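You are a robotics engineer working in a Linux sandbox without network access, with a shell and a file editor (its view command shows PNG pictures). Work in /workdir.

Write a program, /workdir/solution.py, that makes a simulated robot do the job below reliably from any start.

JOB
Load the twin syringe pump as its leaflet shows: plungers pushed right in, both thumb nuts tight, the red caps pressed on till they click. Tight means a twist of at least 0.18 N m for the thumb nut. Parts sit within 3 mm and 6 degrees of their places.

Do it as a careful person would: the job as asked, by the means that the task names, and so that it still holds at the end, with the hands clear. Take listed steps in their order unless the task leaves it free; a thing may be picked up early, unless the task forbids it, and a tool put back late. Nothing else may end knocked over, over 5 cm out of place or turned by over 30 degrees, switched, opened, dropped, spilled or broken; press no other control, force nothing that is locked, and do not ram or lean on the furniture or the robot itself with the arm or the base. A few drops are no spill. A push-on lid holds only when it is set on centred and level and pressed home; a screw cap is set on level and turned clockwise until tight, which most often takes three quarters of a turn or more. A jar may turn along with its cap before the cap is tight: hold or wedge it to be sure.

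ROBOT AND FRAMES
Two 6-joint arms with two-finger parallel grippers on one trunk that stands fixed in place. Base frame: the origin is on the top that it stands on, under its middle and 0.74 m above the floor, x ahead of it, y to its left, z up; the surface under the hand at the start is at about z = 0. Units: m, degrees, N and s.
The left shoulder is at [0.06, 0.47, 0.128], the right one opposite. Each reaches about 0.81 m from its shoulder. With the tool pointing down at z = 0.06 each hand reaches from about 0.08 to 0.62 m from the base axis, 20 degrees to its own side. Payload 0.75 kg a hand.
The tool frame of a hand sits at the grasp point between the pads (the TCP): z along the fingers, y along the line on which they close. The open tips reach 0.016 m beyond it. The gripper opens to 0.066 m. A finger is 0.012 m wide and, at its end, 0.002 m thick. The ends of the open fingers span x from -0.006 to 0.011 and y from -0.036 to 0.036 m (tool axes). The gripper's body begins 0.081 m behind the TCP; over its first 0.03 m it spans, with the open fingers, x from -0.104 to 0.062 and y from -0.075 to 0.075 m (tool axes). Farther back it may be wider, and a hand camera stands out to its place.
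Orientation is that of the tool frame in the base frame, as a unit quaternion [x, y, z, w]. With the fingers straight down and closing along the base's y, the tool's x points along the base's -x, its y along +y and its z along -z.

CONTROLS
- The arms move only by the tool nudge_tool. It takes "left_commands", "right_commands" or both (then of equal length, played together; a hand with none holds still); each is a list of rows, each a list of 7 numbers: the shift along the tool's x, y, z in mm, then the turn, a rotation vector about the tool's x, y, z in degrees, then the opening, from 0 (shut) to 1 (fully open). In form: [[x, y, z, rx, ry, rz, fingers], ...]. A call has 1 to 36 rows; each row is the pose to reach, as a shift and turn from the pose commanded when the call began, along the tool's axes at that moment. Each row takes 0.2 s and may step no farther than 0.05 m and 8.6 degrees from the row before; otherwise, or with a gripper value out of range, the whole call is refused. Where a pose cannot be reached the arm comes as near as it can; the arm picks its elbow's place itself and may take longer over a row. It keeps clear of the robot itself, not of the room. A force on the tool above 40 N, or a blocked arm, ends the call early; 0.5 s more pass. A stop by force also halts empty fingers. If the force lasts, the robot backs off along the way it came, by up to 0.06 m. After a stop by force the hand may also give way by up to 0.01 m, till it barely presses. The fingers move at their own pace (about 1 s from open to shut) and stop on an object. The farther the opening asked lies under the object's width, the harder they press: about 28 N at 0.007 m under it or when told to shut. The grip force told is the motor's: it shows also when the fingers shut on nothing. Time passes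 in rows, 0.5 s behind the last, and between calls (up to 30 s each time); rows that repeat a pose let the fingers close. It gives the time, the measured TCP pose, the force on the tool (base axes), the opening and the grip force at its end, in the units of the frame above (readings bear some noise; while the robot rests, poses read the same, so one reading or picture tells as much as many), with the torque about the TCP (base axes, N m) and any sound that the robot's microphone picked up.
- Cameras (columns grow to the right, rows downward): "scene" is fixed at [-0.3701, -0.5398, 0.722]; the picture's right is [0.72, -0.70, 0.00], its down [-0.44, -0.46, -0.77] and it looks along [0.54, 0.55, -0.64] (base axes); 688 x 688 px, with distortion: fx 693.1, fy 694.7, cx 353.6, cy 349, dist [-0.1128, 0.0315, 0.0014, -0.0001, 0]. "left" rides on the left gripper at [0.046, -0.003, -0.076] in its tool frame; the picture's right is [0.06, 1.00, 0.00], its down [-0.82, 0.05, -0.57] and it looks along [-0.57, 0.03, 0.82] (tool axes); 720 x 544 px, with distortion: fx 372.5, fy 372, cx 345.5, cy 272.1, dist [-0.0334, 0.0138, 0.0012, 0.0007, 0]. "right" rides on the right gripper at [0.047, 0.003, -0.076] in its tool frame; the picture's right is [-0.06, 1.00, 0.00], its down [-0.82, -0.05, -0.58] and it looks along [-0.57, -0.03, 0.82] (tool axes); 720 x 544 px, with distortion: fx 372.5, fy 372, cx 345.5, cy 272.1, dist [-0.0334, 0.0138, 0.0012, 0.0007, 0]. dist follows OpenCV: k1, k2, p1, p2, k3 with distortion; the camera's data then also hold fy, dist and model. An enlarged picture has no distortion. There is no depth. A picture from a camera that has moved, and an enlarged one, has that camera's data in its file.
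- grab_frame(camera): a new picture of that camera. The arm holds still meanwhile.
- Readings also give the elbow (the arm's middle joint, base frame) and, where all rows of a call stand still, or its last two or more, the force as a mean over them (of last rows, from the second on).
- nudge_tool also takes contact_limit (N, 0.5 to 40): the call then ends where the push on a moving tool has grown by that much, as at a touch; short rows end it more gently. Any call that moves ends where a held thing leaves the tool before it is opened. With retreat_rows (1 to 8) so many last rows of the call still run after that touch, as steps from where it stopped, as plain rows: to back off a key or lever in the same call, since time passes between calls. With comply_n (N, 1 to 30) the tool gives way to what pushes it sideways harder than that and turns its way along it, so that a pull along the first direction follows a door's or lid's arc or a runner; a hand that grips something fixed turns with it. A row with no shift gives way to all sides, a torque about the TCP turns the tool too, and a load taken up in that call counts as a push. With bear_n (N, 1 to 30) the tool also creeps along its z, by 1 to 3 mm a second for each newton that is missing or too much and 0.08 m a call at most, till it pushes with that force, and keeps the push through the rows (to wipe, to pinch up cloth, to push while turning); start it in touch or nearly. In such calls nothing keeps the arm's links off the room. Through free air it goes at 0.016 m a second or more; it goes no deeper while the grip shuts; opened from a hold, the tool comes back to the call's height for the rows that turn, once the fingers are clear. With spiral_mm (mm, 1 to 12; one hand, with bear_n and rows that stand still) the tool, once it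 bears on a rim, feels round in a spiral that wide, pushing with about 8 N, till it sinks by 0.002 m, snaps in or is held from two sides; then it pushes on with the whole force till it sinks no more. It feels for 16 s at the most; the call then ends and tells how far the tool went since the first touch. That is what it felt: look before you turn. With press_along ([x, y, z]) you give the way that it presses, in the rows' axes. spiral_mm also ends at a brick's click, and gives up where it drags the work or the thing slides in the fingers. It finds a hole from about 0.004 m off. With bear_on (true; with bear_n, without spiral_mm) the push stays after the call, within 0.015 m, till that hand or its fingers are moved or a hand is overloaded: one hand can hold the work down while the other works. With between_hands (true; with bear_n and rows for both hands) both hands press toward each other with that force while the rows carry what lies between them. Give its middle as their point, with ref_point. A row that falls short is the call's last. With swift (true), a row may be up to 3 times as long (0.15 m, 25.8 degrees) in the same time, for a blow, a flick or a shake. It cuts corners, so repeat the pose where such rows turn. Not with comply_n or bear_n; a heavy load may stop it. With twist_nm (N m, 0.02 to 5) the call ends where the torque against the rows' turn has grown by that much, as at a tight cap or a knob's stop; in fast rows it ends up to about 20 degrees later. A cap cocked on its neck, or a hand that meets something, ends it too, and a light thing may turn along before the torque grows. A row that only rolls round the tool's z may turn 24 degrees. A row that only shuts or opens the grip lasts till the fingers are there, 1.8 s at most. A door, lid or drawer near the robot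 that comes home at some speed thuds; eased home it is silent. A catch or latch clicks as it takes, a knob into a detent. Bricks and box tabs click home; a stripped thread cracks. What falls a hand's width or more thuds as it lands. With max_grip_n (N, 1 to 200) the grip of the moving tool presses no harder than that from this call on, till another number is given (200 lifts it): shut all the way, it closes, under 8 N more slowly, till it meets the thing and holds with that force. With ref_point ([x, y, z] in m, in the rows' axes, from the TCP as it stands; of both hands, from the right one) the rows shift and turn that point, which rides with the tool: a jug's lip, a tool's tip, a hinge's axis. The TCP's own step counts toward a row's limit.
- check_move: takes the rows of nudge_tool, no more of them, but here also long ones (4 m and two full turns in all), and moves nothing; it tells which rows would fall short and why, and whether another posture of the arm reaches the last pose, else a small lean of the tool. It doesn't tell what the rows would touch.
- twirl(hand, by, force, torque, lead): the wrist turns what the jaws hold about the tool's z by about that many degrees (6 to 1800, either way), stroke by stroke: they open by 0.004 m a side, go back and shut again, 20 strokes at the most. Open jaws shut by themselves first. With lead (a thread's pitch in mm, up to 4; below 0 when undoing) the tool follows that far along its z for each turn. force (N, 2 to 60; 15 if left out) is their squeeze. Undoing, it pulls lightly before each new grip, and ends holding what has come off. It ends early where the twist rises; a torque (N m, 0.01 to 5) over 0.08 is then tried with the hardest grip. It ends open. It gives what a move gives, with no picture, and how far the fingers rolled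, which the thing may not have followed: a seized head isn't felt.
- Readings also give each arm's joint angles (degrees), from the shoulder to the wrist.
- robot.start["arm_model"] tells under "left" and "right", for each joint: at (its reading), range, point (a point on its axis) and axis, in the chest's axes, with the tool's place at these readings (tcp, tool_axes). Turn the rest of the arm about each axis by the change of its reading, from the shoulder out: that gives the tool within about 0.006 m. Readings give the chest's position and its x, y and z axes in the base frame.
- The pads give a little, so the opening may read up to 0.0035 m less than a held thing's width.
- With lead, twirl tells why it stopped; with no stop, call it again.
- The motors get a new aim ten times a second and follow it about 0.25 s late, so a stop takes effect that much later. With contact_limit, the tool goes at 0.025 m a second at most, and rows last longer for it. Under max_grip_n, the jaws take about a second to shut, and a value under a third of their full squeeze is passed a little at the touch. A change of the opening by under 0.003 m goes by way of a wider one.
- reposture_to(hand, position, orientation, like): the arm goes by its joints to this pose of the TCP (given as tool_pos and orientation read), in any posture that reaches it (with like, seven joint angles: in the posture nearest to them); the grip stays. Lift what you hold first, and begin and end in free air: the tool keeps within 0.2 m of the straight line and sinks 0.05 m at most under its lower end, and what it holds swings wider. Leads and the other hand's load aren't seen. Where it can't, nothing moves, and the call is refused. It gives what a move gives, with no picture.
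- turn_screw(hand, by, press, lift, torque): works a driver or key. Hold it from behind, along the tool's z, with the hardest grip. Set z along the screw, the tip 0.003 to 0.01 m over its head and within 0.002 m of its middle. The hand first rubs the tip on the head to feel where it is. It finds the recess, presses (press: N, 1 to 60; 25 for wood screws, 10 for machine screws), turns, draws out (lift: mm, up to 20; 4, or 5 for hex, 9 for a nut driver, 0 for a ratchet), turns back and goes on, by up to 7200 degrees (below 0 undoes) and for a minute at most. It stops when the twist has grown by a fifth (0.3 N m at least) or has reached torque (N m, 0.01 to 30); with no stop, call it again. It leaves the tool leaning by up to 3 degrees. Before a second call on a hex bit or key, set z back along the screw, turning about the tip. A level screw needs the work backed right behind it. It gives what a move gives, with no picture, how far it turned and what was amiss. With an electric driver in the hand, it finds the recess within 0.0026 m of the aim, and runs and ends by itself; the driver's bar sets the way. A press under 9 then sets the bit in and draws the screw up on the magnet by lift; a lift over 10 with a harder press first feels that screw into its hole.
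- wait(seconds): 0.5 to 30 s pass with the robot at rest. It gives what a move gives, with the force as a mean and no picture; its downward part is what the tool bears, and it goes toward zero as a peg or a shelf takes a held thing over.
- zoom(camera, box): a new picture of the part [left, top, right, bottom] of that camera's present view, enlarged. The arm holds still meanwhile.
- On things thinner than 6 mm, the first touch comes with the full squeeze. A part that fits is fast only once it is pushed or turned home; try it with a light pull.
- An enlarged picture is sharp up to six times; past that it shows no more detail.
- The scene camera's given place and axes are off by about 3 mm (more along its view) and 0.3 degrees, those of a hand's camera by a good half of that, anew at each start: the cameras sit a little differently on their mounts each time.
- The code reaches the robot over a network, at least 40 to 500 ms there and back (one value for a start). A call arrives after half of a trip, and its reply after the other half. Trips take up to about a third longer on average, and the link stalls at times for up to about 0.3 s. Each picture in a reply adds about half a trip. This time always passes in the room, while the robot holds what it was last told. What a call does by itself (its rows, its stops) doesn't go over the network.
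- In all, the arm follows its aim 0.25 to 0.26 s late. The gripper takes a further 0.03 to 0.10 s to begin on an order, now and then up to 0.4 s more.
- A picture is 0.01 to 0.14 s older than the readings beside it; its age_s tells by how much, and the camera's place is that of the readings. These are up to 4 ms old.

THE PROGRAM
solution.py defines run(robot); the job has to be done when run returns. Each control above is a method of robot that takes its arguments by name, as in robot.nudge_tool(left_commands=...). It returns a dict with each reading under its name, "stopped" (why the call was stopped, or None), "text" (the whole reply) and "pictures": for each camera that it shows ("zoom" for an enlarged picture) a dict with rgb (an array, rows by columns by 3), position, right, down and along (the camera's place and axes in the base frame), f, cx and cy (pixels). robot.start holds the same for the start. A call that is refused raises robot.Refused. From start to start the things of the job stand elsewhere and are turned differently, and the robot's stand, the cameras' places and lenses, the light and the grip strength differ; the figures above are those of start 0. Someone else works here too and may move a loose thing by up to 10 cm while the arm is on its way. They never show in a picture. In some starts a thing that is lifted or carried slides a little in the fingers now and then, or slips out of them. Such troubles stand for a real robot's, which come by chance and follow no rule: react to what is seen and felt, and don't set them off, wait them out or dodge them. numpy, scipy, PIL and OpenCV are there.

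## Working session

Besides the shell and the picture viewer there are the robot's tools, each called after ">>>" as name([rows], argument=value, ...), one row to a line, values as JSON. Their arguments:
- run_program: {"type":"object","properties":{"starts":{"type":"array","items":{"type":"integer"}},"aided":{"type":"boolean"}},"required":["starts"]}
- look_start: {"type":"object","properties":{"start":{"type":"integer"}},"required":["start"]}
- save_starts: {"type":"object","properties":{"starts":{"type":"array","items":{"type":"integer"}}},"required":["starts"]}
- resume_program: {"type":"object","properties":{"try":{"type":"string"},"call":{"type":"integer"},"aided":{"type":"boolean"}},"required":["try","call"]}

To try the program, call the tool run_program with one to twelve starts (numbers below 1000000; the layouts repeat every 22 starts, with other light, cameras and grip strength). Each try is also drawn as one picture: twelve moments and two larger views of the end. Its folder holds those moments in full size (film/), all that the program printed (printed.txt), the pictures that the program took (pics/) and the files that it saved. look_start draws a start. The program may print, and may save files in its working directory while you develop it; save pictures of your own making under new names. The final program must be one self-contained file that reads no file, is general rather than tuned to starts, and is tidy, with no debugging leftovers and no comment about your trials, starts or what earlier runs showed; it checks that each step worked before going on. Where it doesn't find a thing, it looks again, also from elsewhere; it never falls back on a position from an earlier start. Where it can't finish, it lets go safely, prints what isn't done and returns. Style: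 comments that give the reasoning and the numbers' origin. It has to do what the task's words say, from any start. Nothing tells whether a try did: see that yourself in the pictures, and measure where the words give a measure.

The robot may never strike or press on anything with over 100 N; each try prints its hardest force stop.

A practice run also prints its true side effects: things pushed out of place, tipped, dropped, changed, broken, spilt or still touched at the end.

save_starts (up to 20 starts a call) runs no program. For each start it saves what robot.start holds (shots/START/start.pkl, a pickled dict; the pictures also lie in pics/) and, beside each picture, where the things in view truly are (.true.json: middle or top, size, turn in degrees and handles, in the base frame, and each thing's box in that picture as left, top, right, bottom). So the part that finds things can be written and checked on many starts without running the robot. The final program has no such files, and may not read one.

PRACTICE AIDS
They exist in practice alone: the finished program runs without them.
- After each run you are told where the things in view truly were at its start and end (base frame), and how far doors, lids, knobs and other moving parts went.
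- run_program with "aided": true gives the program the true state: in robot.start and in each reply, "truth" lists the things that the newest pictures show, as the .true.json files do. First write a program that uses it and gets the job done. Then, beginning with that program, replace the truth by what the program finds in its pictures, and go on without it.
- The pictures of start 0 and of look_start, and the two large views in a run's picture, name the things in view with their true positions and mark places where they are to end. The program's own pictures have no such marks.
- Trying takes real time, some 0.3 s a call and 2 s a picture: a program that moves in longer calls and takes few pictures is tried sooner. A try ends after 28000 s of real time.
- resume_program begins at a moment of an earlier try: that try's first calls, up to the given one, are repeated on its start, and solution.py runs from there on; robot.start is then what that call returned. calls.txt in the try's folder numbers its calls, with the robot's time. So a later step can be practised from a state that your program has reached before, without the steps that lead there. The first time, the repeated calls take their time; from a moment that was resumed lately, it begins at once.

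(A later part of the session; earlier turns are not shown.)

```bash
cd /workdir && cat src/10_geometry.py src/20_models.py
```

```text
import collections
import functools
import itertools
import re

import cv2
import numpy as np
from scipy.optimize import linprog
from scipy.spatial.transform import Rotation

MM = 0.001
X, Y, Z = np.eye(3)


# ----------------------------------------------------------------------------------------------
# Geometry. Poses are 4 x 4 matrices; a twist is (shift in m, turn in rad) in a pose's own axes.
# ----------------------------------------------------------------------------------------------

def rot(axis, degrees):
    return cv2.Rodrigues(np.radians(degrees) * np.asarray(axis, float))[0]


def frame(R=np.eye(3), p=(0, 0, 0)):
    T = np.eye(4)
    T[:3, :3], T[:3, 3] = R, p
    return T


def shift(p):
    return frame(p=p)


def spin(axis, degrees):
    return frame(rot(axis, degrees))


def inv(T):
    return frame(T[:3, :3].T, -T[:3, :3].T @ T[:3, 3])


def apply(T, points):
    return np.asarray(points) @ np.swapaxes(T[..., :3, :3], -1, -2) + (T[:, None, :3, 3] if T.ndim > 2
                                                                      else T[:3, 3])


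def skew(v):
    return np.cross(np.eye(3), np.asarray(v)[..., None, :])


def from_twist(twist):
    """The screw motion of a twist, or of each in an array of them."""
    turn = np.linalg.norm(twist[..., 3:], axis=-1)[..., None, None] + 1e-7
    K = skew(twist[..., 3:]) / turn
    T = np.tile(np.eye(4), twist.shape[:-1] + (1, 1))
    T[..., :3, :3] += np.sin(turn) * K + (1 - np.cos(turn)) * K @ K
    swept = np.eye(3) + (1 - np.cos(turn)) / turn * K + (1 - np.sin(turn) / turn) * K @ K
    T[..., :3, 3:] = swept @ twist[..., :3, None]
    return T


def step_between(A, B):
    """Shift (m) and rotation vector (rad) from pose A to pose B, in A's axes."""
    D = inv(A) @ B
    return np.r_[D[:3, 3], Rotation.from_matrix(D[:3, :3]).as_rotvec()]


def between(A, B, share):
    step = step_between(A, B) * share
    return A @ frame(cv2.Rodrigues(step[3:])[0], step[:3])


def adjoint(T):
    """Carries a twist from the axes of T to the axes that T is given in."""
    R = T[:3, :3]
    return np.block([[R, skew(T[:3, 3]) @ R], [np.zeros((3, 3)), R]])


def apart(A, B):
    """Distance (m) and angle (degrees) between two poses."""
    step = step_between(A, B)
    return np.linalg.norm(step[:3]), np.degrees(np.linalg.norm(step[3:]))


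def unit(v):
    return np.asarray(v) / (np.linalg.norm(v, axis=-1, keepdims=True) + 1e-12)


def angle(a, b):
    return np.degrees(np.arccos(np.clip(unit(a) @ unit(b), -1, 1)))


def turn_onto(a, b):
    """The smallest rotation that takes direction a to direction b."""
    return rot(unit(np.cross(a, b)), angle(a, b))


def heading(v):
    return np.degrees(np.arctan2(v[1], v[0]))


def spread(mm, degrees):
    """Covariance of a twist from standard deviations (one number, or one an axis)."""
    return np.diag(np.r_[np.ones(3) * mm * MM, np.radians(np.ones(3) * degrees)] ** 2)


class Solid:
    """A convex piece of a model, lofted through rings (mm) with equally many corners."""

    def __init__(self, paint, *rings):
        self.paint = paint
        self.corners = np.concatenate(rings) * MM
        n, layers = len(rings[0]), len(rings)
        faces = [list(range(n)), list(range(n * (layers - 1), n * layers))]
        for k, i in itertools.product(range(layers - 1), range(n)):
            j = (i + 1) % n
            faces.append([k * n + i, k * n + j, k * n + n + j, k * n + n + i])
        self.middle = self.corners.mean(0)
        self.radius = np.linalg.norm(self.corners - self.middle, axis=1).max()
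        normals, offsets, sides = [], [], {}
        for f, face in enumerate(faces):
            p = self.corners[face]
            normal = unit(np.cross(p - p[0], np.roll(p, -1, 0) - p[0]).sum(0) * 1e6)
            normal *= np.sign(normal @ (p.mean(0) - self.middle))
            normals.append(normal)
            offsets.append(normal @ p.mean(0))
            for edge in zip(face, face[1:] + face[:1]):
                sides.setdefault(tuple(sorted(edge)), []).append(f)
        self.normals, self.offsets = np.array(normals), np.array(offsets)
        self.edges, self.sides = np.array(list(sides)), np.array(list(sides.values()))
        # Faces that meet at under 35 degrees stand for a smooth surface: no line shows there.
        a, b = self.normals[self.sides.T]
        self.sharp = (a * b).sum(1) < np.cos(np.radians(35))

    def pierce(self, origin, rays):
        """How far along each ray the solid begins (inf for a miss), and at which face."""
        slope = rays @ self.normals.T
        slope[np.abs(slope) < 1e-12] = 1e-12
        reach = (self.offsets - self.normals @ origin) / slope
        entering = np.where(slope < 0, reach, -np.inf)
        first, last = entering.max(1), np.where(slope > 0, reach, np.inf).min(1)
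        return np.where((first < last) & (first > 0), first, np.inf), entering.argmax(1)

    def distance(self, points):
        """Distance from the solid (a lower bound near its edges); negative inside."""
        return (points @ self.normals.T - self.offsets).max(-1)


def rectangle(x0, x1, y0, y1, z):
    return np.array([[x0, y0, z], [x1, y0, z], [x1, y1, z], [x0, y1, z]], float)


def box(paint, x0, x1, y0, y1, z0, z1):
    return Solid(paint, rectangle(x0, x1, y0, y1, z0), rectangle(x0, x1, y0, y1, z1))


def turned(paint, profile, axis='y', at=(0, 0), sides=32):
    """A body of revolution; profile lists (place along the axis, radius)."""
    a = np.arange(sides) * 2 * np.pi / sides
    order = [0, 2, 1] if axis == 'y' else [0, 1, 2]
    return Solid(paint, *[np.c_[at[0] + r * np.cos(a), at[1] + r * np.sin(a), np.full(sides, h)]
                          [:, order] for h, r in profile])
# ----------------------------------------------------------------------------------------------
# Models, in mm, measured on the things themselves with the hand cameras.
# ----------------------------------------------------------------------------------------------

# Colours (red, green, blue) in even light. Steel mirrors its surroundings and has none of its own.
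PAINTS = {
    'mat': (.36, .46, .42), 'board': (.5, .51, .52), 'dark': (.2, .2, .2), 'knurled': (.27, .27, .27),
    'black': (.04, .04, .04), 'white': (.8, .79, .73), 'bright': (.72, .72, .72), 'seal': (.97, .97, .95), 'glass': (.54, .56, .55),
    'blue': (.17, .24, .42), 'red': (.76, .28, .25), 'orange': (.92, .57, .31),
    'green': (.28, .55, .4), 'steel': None, 'hole': None}


class Shape:
    """A kind of thing: `solids` as the cameras see it, `bulk` as the hands must go round it.

    `rests` are the turns with which it can lie; they become poses on the plane z = 0.
    """

    def __init__(self, name, solids, bulk, rests=(np.eye(4),)):
        self.name, self.solids, self.bulk = name, solids, bulk
        self.corners = np.concatenate([solid.corners for solid in bulk])
        self.middle = (self.corners.min(0) + self.corners.max(0)) / 2
        self.rests = [self.lying(turn) for turn in rests]

    def lying(self, turn):
        return shift(-np.r_[apply(turn, self.middle)[:2], apply(turn, self.corners)[:, 2].min()]) @ turn


def notched(x0, x1, y0, y1, bottom, vertex, top, notches):
    """A dark rail with right-angled V notches."""
    wide = top - vertex
    feet = zip((x0, *notches), (*notches, x1))
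    crests = zip((x0, *np.add(notches, wide)), (*np.subtract(notches, wide), x1))
    return [box('dark', x0, x1, y0, y1, bottom, vertex)] + [
        Solid('dark', rectangle(*foot, y0, y1, vertex), rectangle(*crest, y0, y1, top)) for foot, crest in zip(feet, crests)]


def pump_shape():
    """Origin in the middle of the case's bottom, on 7 mm feet; y points the way the nozzles do."""
    def rounded(inset, z):
        turns = np.radians([quarter + a for quarter in (0, 90, 180, 270) for a in (0, 30, 60, 90)])
        centres = np.repeat([[1, 1], [-1, 1], [-1, -1], [1, -1]], 4, 0) * [57.5, 120]
        return np.c_[centres + (5 - inset) * np.c_[np.cos(turns), np.sin(turns)], np.full(16, z)]
    top = 45.4
    case = Solid('white', rounded(0, 0), *[rounded(4.9 * (1 - np.cos(a)), top - 4.9 * (1 - np.sin(a)))
                                           for a in np.radians([0, 30, 60, 90])])
    saddles = [piece for y in ((0, 22), (64.1, 74)) for piece in notched(-54, 54, *y, top, 61.6, 73.1, (-34, 34))]
    plate = Solid('steel', rectangle(-54, 54, -10.1, -6.1, top), rectangle(-54, 54, -10.1, -6.1, 64.5),
                  rectangle(-54, 54, -10.1, -7.5, 66.3))
    carriage = [box('dark', -53.8, 53.8, -81.9, -51.4, top, 58.7),
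                box('dark', -45.8, 45.8, -108, -100.4, top, 58.6)]
    posts, studs = [], []
    for y, a, b, (foot, shoulder, head) in ((12, 10, 4, (73.1, 90.5, 92.3)),
                                            (-66.2, 4, 9, (58.7, 76.5, 79))):
        posts.append(Solid('steel', *[rectangle(-a + c, a - c, y - b + c, y + b - c, z)
                                      for c, z in ((0, foot), (0, shoulder), (1.5, head))]))
        studs.append(turned('steel', [(head, 2.9), (104.5, 2.9), (105.5, 2)], 'z', (0, y), 16))
    rods = [turned('steel', [(-100.4, r), (-10.1, r)], 'y', (x, 51.8), 16)
            for x, r in ((-39, 2), (0, 4), (39, 2))]
    bulk = [box('white', -62.5, 62.5, -125, 125, -7, top), box('steel', -41, 41, -100, -11, top, 54),
            box('steel', -3, 3, 9, 15, 90, 108), box('steel', -3, 3, -69, -63, 79, 108), plate]
    return Shape('pump', [case, plate] + saddles + carriage + posts + studs + rods,
                 bulk + saddles + carriage + posts)


def board_shape():
    """The board on which barrels, plungers and caps are laid out, with its rails."""
    solids = [box('board', -109.6, 109.6, -159.7, 159.7, 0, 9.7)] + notched(-95, -20, -28, -12, 9.7, 19.9, 23.3, (-80, -35))
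    for y in ((54, 62), (118, 126)):
        solids += notched(-100, -10, *y, 9.7, 15.6, 24.1, (-80, -30)) + notched(5, 95, *y, 9.7, 19.2, 25.1, (25, 75))
    return Shape('board', solids, solids)


def leaflet_shape():
    """An A3 sheet that leans back by 30 degrees over its foot; its drawings' green and orange mark it."""
    def slab(paint, y0, y1, low, high, front):
        return Solid(paint, *[rectangle(v / 2 + front, v / 2 + front + 1, y0, y1, v * .866) for v in (low, high)])
    return Shape('leaflet', [slab('white', -210, 210, 0, 298, 0), slab('green', -143, -119, 13, 70, -.3),
                             slab('green', 65, 93, 45, 76, -.3), slab('orange', -99, -86, 12, 71, -.3)],
                 [Solid('white', rectangle(-12, 200, -222, 222, 0), rectangle(140, 160, -222, 222, 270))])


def pinch(point, depth, yaws, leans):
    """Tool poses that pinch at this point, the fingertips going `depth` past it.

    The pads' middle is 2 mm along the tool's x and their ends are 16 mm along its z. A lean turns
    the tool about the line on which it closes, which the pads allow on flat and round sides alike.
    """
    return np.array([shift(np.array(point) * MM) @ spin(Z, yaw) @ spin(Y, 180 - lean)
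                     @ shift(np.array([-2, 0, depth - 16 - 5 * abs(np.sin(np.radians(lean)))]) * MM)
                     for yaw in yaws for lean in leans])


class Part(Shape):
    """A loose part. `twins` are the turns that leave it the same, `flips` leave only its outline so.

    `grips` lists (width, tool poses): the first of them can bring it to its seat, the others serve
    when it has fallen badly. It is laid down in its first rest or, where the hand cannot turn it
    that far, in one of `halfway`: from these it tips the right way, or is taken once more.
    """

    def __init__(self, name, solids, bulk, rests, twins, grips, halfway=(), flips=()):
        super().__init__(name, solids, bulk, rests)
        self.flips = [shift(self.middle) @ spin(axis, 180) @ shift(-self.middle) for axis in flips]
        self.twins, self.lays = np.array(twins), self.rests[:1] + [self.lying(turn) for turn in halfway]
        self.grips = np.concatenate([poses for _, poses in grips])
        self.widths = np.concatenate([np.full(len(poses), width * MM) for width, poses in grips])
        self.seating = len(grips[0][1])


def round_part(name, pieces, hole, tilts, grips, halfway=()):
    """A part turned about y, its origin in the end that faces the pump's carriage."""
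    solids = [turned(paint, profile) for paint, profile in pieces]
    solids += [turned('hole', [(-.02, hole), (0, hole)])] if hole else []
    bulk = [turned(paint, [profile[0], profile[-1]], sides=8) for paint, profile in pieces]
    return Part(name, solids, bulk, [spin(X, tilt) for tilt in tilts], [spin(Y, a) for a in range(0, 360, 10)],
                grips, halfway)


def flipped(axis, height):
    return shift(Z * height / 2 * MM) @ spin(axis, 180) @ shift(-Z * height / 2 * MM)


LEANS, ALL_ROUND, ACROSS, ALONG = range(-50, 51, 10), range(-180, 180, 15), (90, -90), (0, 180)
PUMP, BOARD, LEAFLET = FIXTURES = pump_shape(), board_shape(), leaflet_shape()
BARREL = round_part(  # held between the two saddles
    'barrel', [('blue', [(0, 14.8), (3.9, 14.8)]), ('glass', [(3.9, 9.5), (81.1, 9.5)]),
               ('blue', [(81.1, 9.4), (85.1, 9.4)]), ('blue', [(85.1, 4.9), (91.4, 4.9)]),
               ('steel', [(91.4, 2), (98.5, 2)])],
    9.4, (-3.8,), [(19, pinch((0, y, 0), depth, ACROSS, LEANS)) for y, depth in ((48, 9), (20, 5), (48, 3), (74, 4))])
PLUNGER = round_part(  # held on the 40 mm that stay out, its tip in the camera's view
    'plunger', [('blue', [(0, 10.8), (4.8, 10.8)]), ('bright', [(4.8, 6.8), (113.4, 6.8)]),
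                ('seal', [(113.4, 7.1), (123.8, 7.1), (125, 6)])],
    0, (-1.8,), [(13.5, pinch((0, 20, 0), 9, (90,), LEANS[4:]))]
    + [(13.5, pinch((0, y, 0), 4, ACROSS, LEANS)) for y in (20, 48, 76, 104)])
CAP = round_part(  # its rail is 6 mm under its axis
    'cap', [('red', [(0, 6), (.5, 6.52), (21.5, 6.52), (22, 6)])],
    4.3, (0, 90, -90), [(13, pinch((0, 13, 0), 3.5, ACROSS, LEANS)), (22, pinch((0, 11, 0), 2.5, ALONG, (0,)))]
    + [(13, pinch((0, y, 0), 2.5, ACROSS, ALL_ROUND[6:19])) for y in (6, 16)],
    [spin(X, 40), spin(X, -40)])  # it falls flat from up to 60 degrees
BAR = Part(
    'clamp bar', [box('orange', -47.9, 47.9, -7.9, 7.9, 0, 8.2), box('hole', -10.6, 10.6, -4.7, 4.7, -.02, 8.22)],
    [box('orange', x, x + 24, -8, 8, 0, 8.2) for x in range(-48, 48, 24)],
    [np.eye(4), spin(X, 90)], [np.eye(4), spin(Z, 180), flipped(X, 8.2), flipped(Y, 8.2)],
    [(16, pinch((x, 0, 4), 2.5, ALONG, LEANS)) for x in (0, 22, 41)]
    + [(8.2, spin(X, 90) @ pinch((x, 4.1, 0), 1, ALONG, LEANS)) for x in (18, 41)],
    [spin(X, 50), spin(X, -50)])  # it falls flat from up to 63 degrees
YOKE = Part(
    'yoke', [box('green', -52, 52, -13.9, 14.8, 0, 34.6), box('green', -52, 52, 14.8, 29.9, 29.1, 34.6),
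             box('black', -4.7, 4.7, -9.7, 9.7, -.02, 34.62)]
    + [box('green', *x, 24.6, 29.9, 0, 29.1) for x in ((-52, -43.4), (-24.7, 24.7), (43.4, 52))],
    [box('green', x, x + 26, -14, 30, 0, 34.6) for x in range(-52, 52, 26)],
    [np.eye(4), spin(X, 180), spin(X, 90), spin(X, -90), spin(Y, 90), spin(Y, -90)], [np.eye(4)],
    [(44, pinch((0, 8, 19), 4, ALONG, LEANS))] + [(44, pinch((x, 8, 17), 4, ALONG, ALL_ROUND)) for x in (-45, -18, 18, 45)]
    + [(34.6, spin(X, 90) @ pinch((x, 17.3, -4), 4, ALONG, ALL_ROUND)) for x in (-45, -18, 18, 45)],
    [spin(Y, 90), spin(Y, -90)], (X, Y, Z))  # standing on an end, it can be taken across either pair of sides
NUT = Part(  # held on the wrist's axis
    'thumb nut', [turned('knurled', [(4, 12.7), (14, 12.7)], 'z'), turned('dark', [(0, 7), (4, 7)], 'z'),
                  turned('black', [(-.02, 3.3), (14.02, 3.3)], 'z', sides=16)],
    [turned('dark', [(0, 13), (14, 13)], 'z', sides=8)],
    [np.eye(4), spin(X, 90), spin(X, 180)], [spin(Z, a) for a in range(0, 360, 15)],
    [(26, pinch((0, 0, 7), 4, (0,), (0,)) @ shift(2 * MM * X)), (26, pinch((0, 0, 9), 3, (0,), ALL_ROUND))],
    [spin(X, 45), spin(X, 100)])  # it falls flat from up to 70 degrees


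def finger_solids(opening):
    """The two fingers in the tool's frame; the first of each three is its pointed end."""
    h = opening / MM / 2 - 0.15
    sections = [rectangle(-2, 8, h, h + 1.6, 16), rectangle(-15.7, 15.8, h + 3.8, h + 17.2, -22),
                rectangle(-30, 22, h + 7.8, h + 34, -62), rectangle(-10, 22, h + 10, h + 40, -38),
                rectangle(-30, 25, h + 8, h + 40, -64)]
    return [Solid('black', sections[a] * [1, side, 1], sections[b] * [1, side, 1])
            for side in (1, -1) for a, b in ((0, 1), (1, 2), (3, 4))]
```

```bash
cd /workdir && cat src/30_vision.py src/35_belief.py
```

```text
# ----------------------------------------------------------------------------------------------
# Vision: the models' edges are projected into a picture and pulled onto the edges found there.
# ----------------------------------------------------------------------------------------------

# Brightness and two colour differences. Shading changes brightness most, so colour counts more.
CHANNELS = np.array([[.33, .33, .33], [1.5, -1.5, 0], [-.75, -.75, 1.5]], np.float32)
COLOURS = np.array([CHANNELS @ (rgb or (0, 0, 0)) for rgb in PAINTS.values()])
PLAIN = np.array([rgb is not None for rgb in PAINTS.values()])
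PAINT_INDEX = {paint: i for i, paint in enumerate(PAINTS)}


class Picture:
    """An enlarged picture: these have no distortion, so a pinhole camera describes them."""

    def __init__(self, shot):
        self.rgb = np.asarray(shot['rgb'])
        self.f, self.centre = float(shot['f']), np.array([shot['cx'], shot['cy']], float)
        axes = np.array([shot['right'], shot['down'], shot['along']], float).T
        self.given = frame(Rotation.from_matrix(axes).as_matrix(), shot['position'])
        self.size = np.array(self.rgb.shape[1::-1])
        # Scaled so that the picture's bright parts are about as bright as the paints' table has it.
        exposure = 0.75 / max(np.percentile(self.rgb[::8, ::8], 90), 40)
        self.channels = self.rgb.astype(np.float32) @ CHANNELS.T * np.float32(exposure)
        self.hidden = np.zeros(self.rgb.shape[:2], np.uint8)

    def project(self, points):
        return points[..., :2] / np.maximum(points[..., 2:], 1e-3) * self.f + self.centre

    def rays(self, pixels):
        return np.c_[(pixels - self.centre) / self.f, np.ones(len(pixels))]

    def silhouette(self, solids, pose):
        mask = np.zeros(self.rgb.shape[:2], np.uint8)
        for solid in solids:
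            points = apply(pose, solid.corners)
            if points[:, 2].min() > 0.002:
                hull = cv2.convexHull(np.clip(self.project(points), -3e4, 3e4).astype(np.int32))
                cv2.fillConvexPoly(mask, hull, 1)
        return mask

    def hide(self, solids, pose, margin):
        grown = cv2.dilate(self.silhouette(solids, pose), np.ones((2 * margin + 1,) * 2, np.uint8))
        self.hidden |= grown

    def shows(self, pixels, margin=4):
        inside = np.all((pixels > margin) & (pixels < self.size - 1 - margin), -1)
        u = np.clip(pixels, 0, self.size - 1).astype(int)
        return inside & (self.hidden[u[..., 1], u[..., 0]] == 0)

    def takes_in(self, shape, pose):
        """Whether any of a shape at this pose (camera's frame) may lie in the picture."""
        points = apply(pose, shape.corners)
        pixels = self.project(points[points[:, 2] > 0.01])
        return len(pixels) > 0 and np.all((pixels.max(0) > 0) & (pixels.min(0) < self.size))

    def slopes(self, blur):
        """Steps of the channels along columns and rows, on a grid half the blur (px) wide."""
        cell = blur / 2
        small = cv2.resize(self.channels, None, fx=1 / cell, fy=1 / cell,
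                           interpolation=cv2.INTER_AREA)
        small = cv2.GaussianBlur(small, (0, 0), 1.2)
        steps = np.dstack([cv2.Sobel(small, cv2.CV_32F, 1, 0), cv2.Sobel(small, cv2.CV_32F, 0, 1)])
        hidden = cv2.resize(self.hidden, small.shape[1::-1], interpolation=cv2.INTER_NEAREST)
        steps[cv2.dilate(hidden, np.ones((3, 3), np.uint8)) > 0] = 0
        steps[[0, -1]] = steps[:, [0, -1]] = 0
        return steps / 2, cell


def cast(picture, placed, pixels):
    """Depth, paint and surface normal of what the models put at these pixels."""
    depth = np.full(len(pixels), np.inf)
    paint, normal = np.full(len(pixels), PAINT_INDEX['mat']), np.zeros((len(pixels), 3))
    rays = picture.rays(pixels)
    for solids, pose in placed:
        R, origin = pose[:3, :3], inv(pose)[:3, 3]
        for solid in solids:
            outline = picture.project(apply(pose, solid.corners))
            near = np.flatnonzero(np.all((pixels >= outline.min(0)) & (pixels <= outline.max(0)), 1))
            if len(near):
                reach, face = solid.pierce(origin, rays[near] @ R)
                nearer = reach < depth[near]
                hit = near[nearer]
                depth[hit], paint[hit] = reach[nearer], PAINT_INDEX[solid.paint]
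                normal[hit] = solid.normals[face[nearer]] @ R.T
    return depth, paint, normal


def edge_points(picture, solids, pose, gap, reach):
    """Points about gap px apart on a model's outlines and creases, with their directions."""
    eye = inv(pose)[:3, 3]
    ends = []
    for solid in solids:
        facing = (solid.normals @ eye > solid.offsets)[solid.sides].sum(1)
        ends.append(solid.corners[solid.edges[(facing == 1) | (facing == 2) & solid.sharp]])
    ends = np.concatenate(ends)
    ends = ends[apply(pose, ends)[:, :, 2].min(1) > 0.01]
    a, b = picture.project(apply(pose, ends)).transpose(1, 0, 2)
    length = np.linalg.norm(b - a, axis=1)
    run = np.r_[0, np.cumsum(np.minimum(length, 2000))]
    marks = np.arange(gap / 2, run[-1], gap)
    edge = np.searchsorted(run, marks) - 1
    along = ends[edge, 1] - ends[edge, 0]
    points = ends[edge, 0] + along * ((marks - run[edge]) / np.diff(run)[edge])[:, None]
    pixels = picture.project(apply(pose, points))
    keep = np.all((pixels > -reach) & (pixels < picture.size + reach), 1)
    return points[keep], unit(b - a)[edge[keep]] @ [[0, 1], [-1, 0]]


class Edges:
    """Visible edge points of the chosen models, each with the change of colour expected across."""

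    def __init__(self, picture, placed, chosen, gap=7.0, reach=0):
        found = [edge_points(picture, *placed[i], gap, reach) for i in chosen]
        body = np.concatenate([np.full(len(p), i) for i, (p, _) in zip(chosen, found)])
        points, across = (np.concatenate(a) for a in zip(*found))
        seen = np.concatenate([apply(placed[i][1], p) for i, (p, _) in zip(chosen, found)])
        u = picture.project(seen)
        depth, paint, normal = cast(picture, placed, np.r_[u, u - 2 * across, u + 2 * across])
        _, before, after = paint.reshape(3, -1)
        bend = (normal[len(u):2 * len(u)] * normal[2 * len(u):]).sum(1)
        change = COLOURS[after] - COLOURS[before]
        signed = PLAIN[before] & PLAIN[after] & (np.linalg.norm(change, axis=1) > 0.12)
        keep = (depth[:len(u)] > seen[:, 2] - 0.4 * MM) & ((before != after) | (bend < 0.85))
        if not reach:
            keep &= picture.shows(u)
        self.body, self.points, self.across = body[keep], points[keep], across[keep]
        self.change, self.signed = unit(change[keep]), signed[keep]
        # Creases and shiny steel may show or not, as the light has it: they count less.
        self.weight = np.where(self.signed, 1.0, 0.3)
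        # A knurl's teeth stand 0.45 mm to either side of its model's outline.
        knurl, hole = ((before == PAINT_INDEX[p]) | (after == PAINT_INDEX[p]) for p in ('knurled', 'black'))
        self.ripple = ((knurl & ~hole) * 0.45 * MM * picture.f / seen[:, 2])[keep]

    def peaks(self, picture, pixels, reach):
        """The three clearest edges across each point: their offsets (px) and strengths (0 to 1)."""
        steps = np.arange(-reach - 2, reach + 3)
        along = self.across @ [[0, 1], [-1, 0]]
        profile = 0
        for side in (-1.5, 0, 1.5):
            u = (pixels + side * along)[:, None] + steps[:, None] * self.across[:, None]
            profile = profile + cv2.remap(picture.channels, u.astype(np.float32), None,
                                          cv2.INTER_LINEAR, borderMode=cv2.BORDER_REPLICATE) / 3
        step = profile[:, 2:] - profile[:, :-2]
        step = np.where(self.signed[:, None], np.einsum('nkc,nc->nk', step, self.change),
                        np.linalg.norm(step * [1, .5, .5], axis=2))
        a, b, c = step[:, :-2], step[:, 1:-1], step[:, 2:]
        offset = steps[2:-2] + 0.5 * (a - c) / np.minimum(a - 2 * b + c, -1e-9)
        height = np.where((b > a) & (b >= c) & (b > 0), b, 0)
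        best = np.argsort(-height, 1)[:, :3]
        offset, height = (np.take_along_axis(v, best, 1) for v in (offset, height))
        # 0.04 is a step a few times the grain; a weak peak beside a strong one is its echo.
        strength = height ** 2 / (height ** 2 + 0.04 ** 2) * np.sqrt(height / (height[:, :1] + 1e-9))
        return np.where(height > 0, offset, 0), strength


class Fit:
    """Corrects the poses of the models in a picture, held by what was known before.

    `things` lists (solids, pose in the camera's frame). The unknowns z are scaled to be standard
    normal beforehand, and moves[i] @ z is the twist that corrects thing i.
    """

    def __init__(self, picture, things, moves):
        self.picture, self.things, self.moves = picture, things, moves
        self.identity = np.eye(moves.shape[2])
        self.z, self.covariance = np.zeros(moves.shape[2]), self.identity
        self.support, self.count = np.zeros(len(things)), np.zeros(len(things))

    def placed(self):
        corrections = from_twist(self.moves @ self.z)
        return [(solids, pose @ T) for (solids, pose), T in zip(self.things, corrections)]

    def linearise(self, edges):
        """The edge points' pixels, and how these move with the unknowns."""
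        seen, moves = np.zeros((len(edges.body), 3)), np.zeros((len(edges.body), 3, len(self.z)))
        for i, (_, pose) in enumerate(self.placed()):
            mine = edges.body == i
            points = edges.points[mine]
            seen[mine] = apply(pose, points)
            moves[mine] = pose[:3, :3] @ (self.moves[i, :3] - skew(points) @ self.moves[i, 3:])
        depth = np.maximum(seen[:, 2], 1e-3)[:, None, None]
        flow = (moves[:, :2] - seen[:, :2, None] / depth * moves[:, 2:]) * self.picture.f / depth
        return self.picture.project(seen), flow

    def pixels(self, edges, pick, tries):
        """Where the picked edge points fall for each of many values of the unknowns."""
        seen = np.zeros((len(tries), len(pick), 3), np.float32)
        for i in np.unique(edges.body[pick]):
            mine = edges.body[pick] == i
            poses = self.things[i][1] @ from_twist(tries @ self.moves[i].T)
            seen[:, mine] = apply(poses, edges.points[pick[mine]])
        return self.picture.project(seen)

    def search(self, chosen, guesses):
        """Values of the unknowns that put the edges on like edges, tried from blurred to sharp."""
        rng = np.random.default_rng(0)
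        edges = Edges(self.picture, self.placed(), chosen, 6.0, reach=80)
        if len(edges.body) < 8:
            return []
        # A small thing gets more than its share of the points.
        share = edges.weight / np.sqrt(np.bincount(edges.body)[edges.body])
        pick = rng.choice(len(share), min(len(share), 260), False, share / share.sum())
        across, signed, weight = edges.across[pick], edges.signed[pick], edges.weight[pick]
        change = np.where(signed[:, None], edges.change[pick], X)
        wanted = np.c_[change * across[:, :1], change * across[:, 1:]].astype(np.float32)
        flow = self.linearise(edges)[1][pick]
        motion = np.einsum('nak,nal->kl', flow, flow) / len(pick)
        blur = float(np.clip(np.sqrt(np.trace(motion)) / 4, 3, 14))
        kept, doubt = self.z[None], self.identity * 1.5
        while True:
            noise = rng.standard_normal((len(kept), 1800 // len(kept), len(self.z)))
            noise[:, 0] = 0
            tries = (kept[:, None] + noise @ np.linalg.cholesky(doubt).T).reshape(-1, len(self.z))
            slopes, cell = self.picture.slopes(blur)
            u = (self.pixels(edges, pick, tries) + 0.5) / cell
            u = np.clip(u, 0, np.array(slopes.shape[1::-1]) - 1).astype(int)
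            step = np.einsum('hnc,nc->hn', slopes[u[..., 1], u[..., 0]], wanted)
            step = np.where(signed, step, np.abs(step))
            score = (step / (np.abs(step) + 0.15)) @ weight / weight.sum() - 0.002 * (tries ** 2).sum(1)
            last = blur <= 3
            tries, kept = tries[np.argsort(-score)[:400]], []
            while len(tries) and len(kept) < (guesses if last else 15):
                kept.append(tries[0])
                away = tries - tries[0]
                tries = tries[((away @ motion) * away).sum(1) > (7 if last else blur) ** 2]
            if last:
                return kept
            kept = np.array(kept)
            doubt = np.linalg.inv(self.identity + motion / (0.55 * blur) ** 2)
            blur = max(blur / 1.6, 3)

    def refine(self, chosen, reaches=(16, 10, 4)):
        """Robust least squares on the distances across the edges; gives the share of them met.

        Parallel edges lie close together on these things, and some mix of them always fits. So
        each round starts from several places and keeps the one that meets the most edges.
        """
        rng = np.random.default_rng(0)
        self.support, self.count = np.zeros(len(self.things)), np.zeros(len(self.things))
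        for reach in reaches:
            edges = Edges(self.picture, self.placed(), chosen)
            if len(edges.body) < 8:
                return 0.0
            pixels, flow = self.linearise(edges)
            slope = np.einsum('nak,na->nk', flow, edges.across)
            offsets, strength = edges.peaks(self.picture, pixels, reach)
            doubt = np.linalg.inv(self.identity + slope.T @ slope / len(slope) / (reach / 5) ** 2)
            steps = rng.standard_normal((16 if reach > 6 else 1, len(self.z)))
            steps = steps @ np.linalg.cholesky(doubt).T
            steps[0] = 0

            def belief(width):
                misses = offsets - (steps @ slope.T)[..., None]
                return strength * np.exp(-0.5 * misses ** 2 / (width ** 2 + edges.ripple[:, None] ** 2))
            for width in np.geomspace(max(reach / 3, 2), 1.0, 7):
                beliefs = belief(width)
                aim = offsets[np.arange(len(offsets)), beliefs.argmax(2)]
                # Neighbouring points share their errors, so each counts as if 1.5 px off.
                weighted = slope.T * (beliefs.max(2) * edges.weight / (1.5 ** 2 + edges.ripple ** 2))[:, None]
                normal = weighted @ slope + self.identity
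                steps = np.linalg.solve(normal, weighted @ aim[..., None] - self.z[:, None])[..., 0]
            met, ends = belief(1.5).max(2) * edges.weight, self.z + steps
            merit = met.sum(1) - 0.3 * (ends ** 2).sum(1)
            best = merit.argmax()
            self.z, self.covariance = ends[best], np.linalg.inv(normal[best])
        self.count = np.bincount(edges.body, edges.weight, len(self.things))
        self.support = np.bincount(edges.body, met[best], len(self.things)) / (self.count + 1e-9)
        return merit[best] / (edges.weight.sum() + 10)

    def solve(self, chosen, good=0.72, guesses=4):
        """Refines from where the things were expected, then from a search's guesses till good."""
        def guessed():
            yield self.z
            self.z = np.zeros(len(self.z))
            yield from self.search(chosen, guesses)
        results = []
        for guess in guessed():
            self.z = guess
            results.append((self.refine(chosen), self.z, self.covariance, self.support, self.count))
            if results[-1][0] > good and self.support[self.count > 10].min(initial=1) > 0.6:
                break
        score, self.z, self.covariance, self.support, self.count = max(results, key=lambda r: r[0])
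        return score
# ----------------------------------------------------------------------------------------------
# Belief: one Kalman filter holds the errors of both arms, of the cameras and of every pose.
# The arms truly lie degrees from their readings, so only what a picture shows of two things
# together is exact; the filter's covariance carries that from one picture to the next move.
# ----------------------------------------------------------------------------------------------

class Belief:
    def __init__(self):
        self.covariance, self.members = np.zeros((0, 0)), []

    def enrol(self, member, size):
        self.members.append(member)
        self.covariance = np.pad(self.covariance, (0, size))
        return slice(len(self.covariance) - size, len(self.covariance))

    def reset(self, slot, doubt):
        self.covariance[slot] = self.covariance[:, slot] = 0
        self.covariance[slot, slot] = doubt

    def gain(self, slopes):
        """How the state follows the standard normal unknowns that span these functions of it."""
        variances, axes = np.linalg.eigh(slopes @ self.covariance @ slopes.T)
        open_ = variances > 1e-10
        return self.covariance @ slopes.T @ axes[:, open_] / np.sqrt(variances[open_])

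    def correct(self, change):
        for member in self.members:
            member.correct(change[member.slot])

    def narrow(self, gain, remaining):
        self.covariance -= gain @ (np.eye(len(remaining)) - remaining) @ gain.T

    def observe(self, slope, surprise, noise):
        """Takes in one number that is `surprise` more than the state predicts."""
        shared = self.covariance @ slope
        gain = shared / (slope @ shared + noise ** 2)
        self.correct(gain * surprise)
        self.covariance -= np.outer(gain, shared)


class Body:
    """An uncertain pose, in the base frame or in that of a parent: a hand, or the pump."""

    def __init__(self, belief, name, shape=None):
        self.belief, self.name, self.shape = belief, name, shape
        self.slot = belief.enrol(self, 6)
        self.local = self.parent = None

    @property
    def found(self):
        return self.local is not None and (self.parent is None or self.parent.found)

    def put(self, pose, doubt, parent=None):
        """Starts anew from this pose in the base frame; the doubt is in its own axes."""
        self.local, self.parent = inv(parent.pose()) @ pose if parent else pose, parent
        self.belief.reset(self.slot, doubt)

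    def lose(self):
        self.local = self.parent = None

    def loosen(self, doubt):
        self.belief.covariance[self.slot, self.slot] += doubt

    def pose(self):
        return self.parent.pose() @ self.local if self.parent else self.local

    def middle(self):
        return apply(self.pose(), self.shape.middle)

    def slope(self):
        """The twist of this pose for each unit of the filter's state."""
        slope = np.zeros((6, len(self.belief.covariance)))
        if self.parent:
            slope += adjoint(inv(self.local)) @ self.parent.slope()
        slope[:, self.slot] += np.eye(6)
        return slope

    def correct(self, change):
        if self.local is not None:
            self.local = self.local @ from_twist(change)


def lying(pose, slide, turn, rock=0.5):
    """The doubt of a pose that may slide (mm) and turn (degrees) on what bears it."""
    own = adjoint(frame(pose[:3, :3].T))
    return own @ spread([slide, slide, rock], [rock, rock, turn]) @ own.T
```

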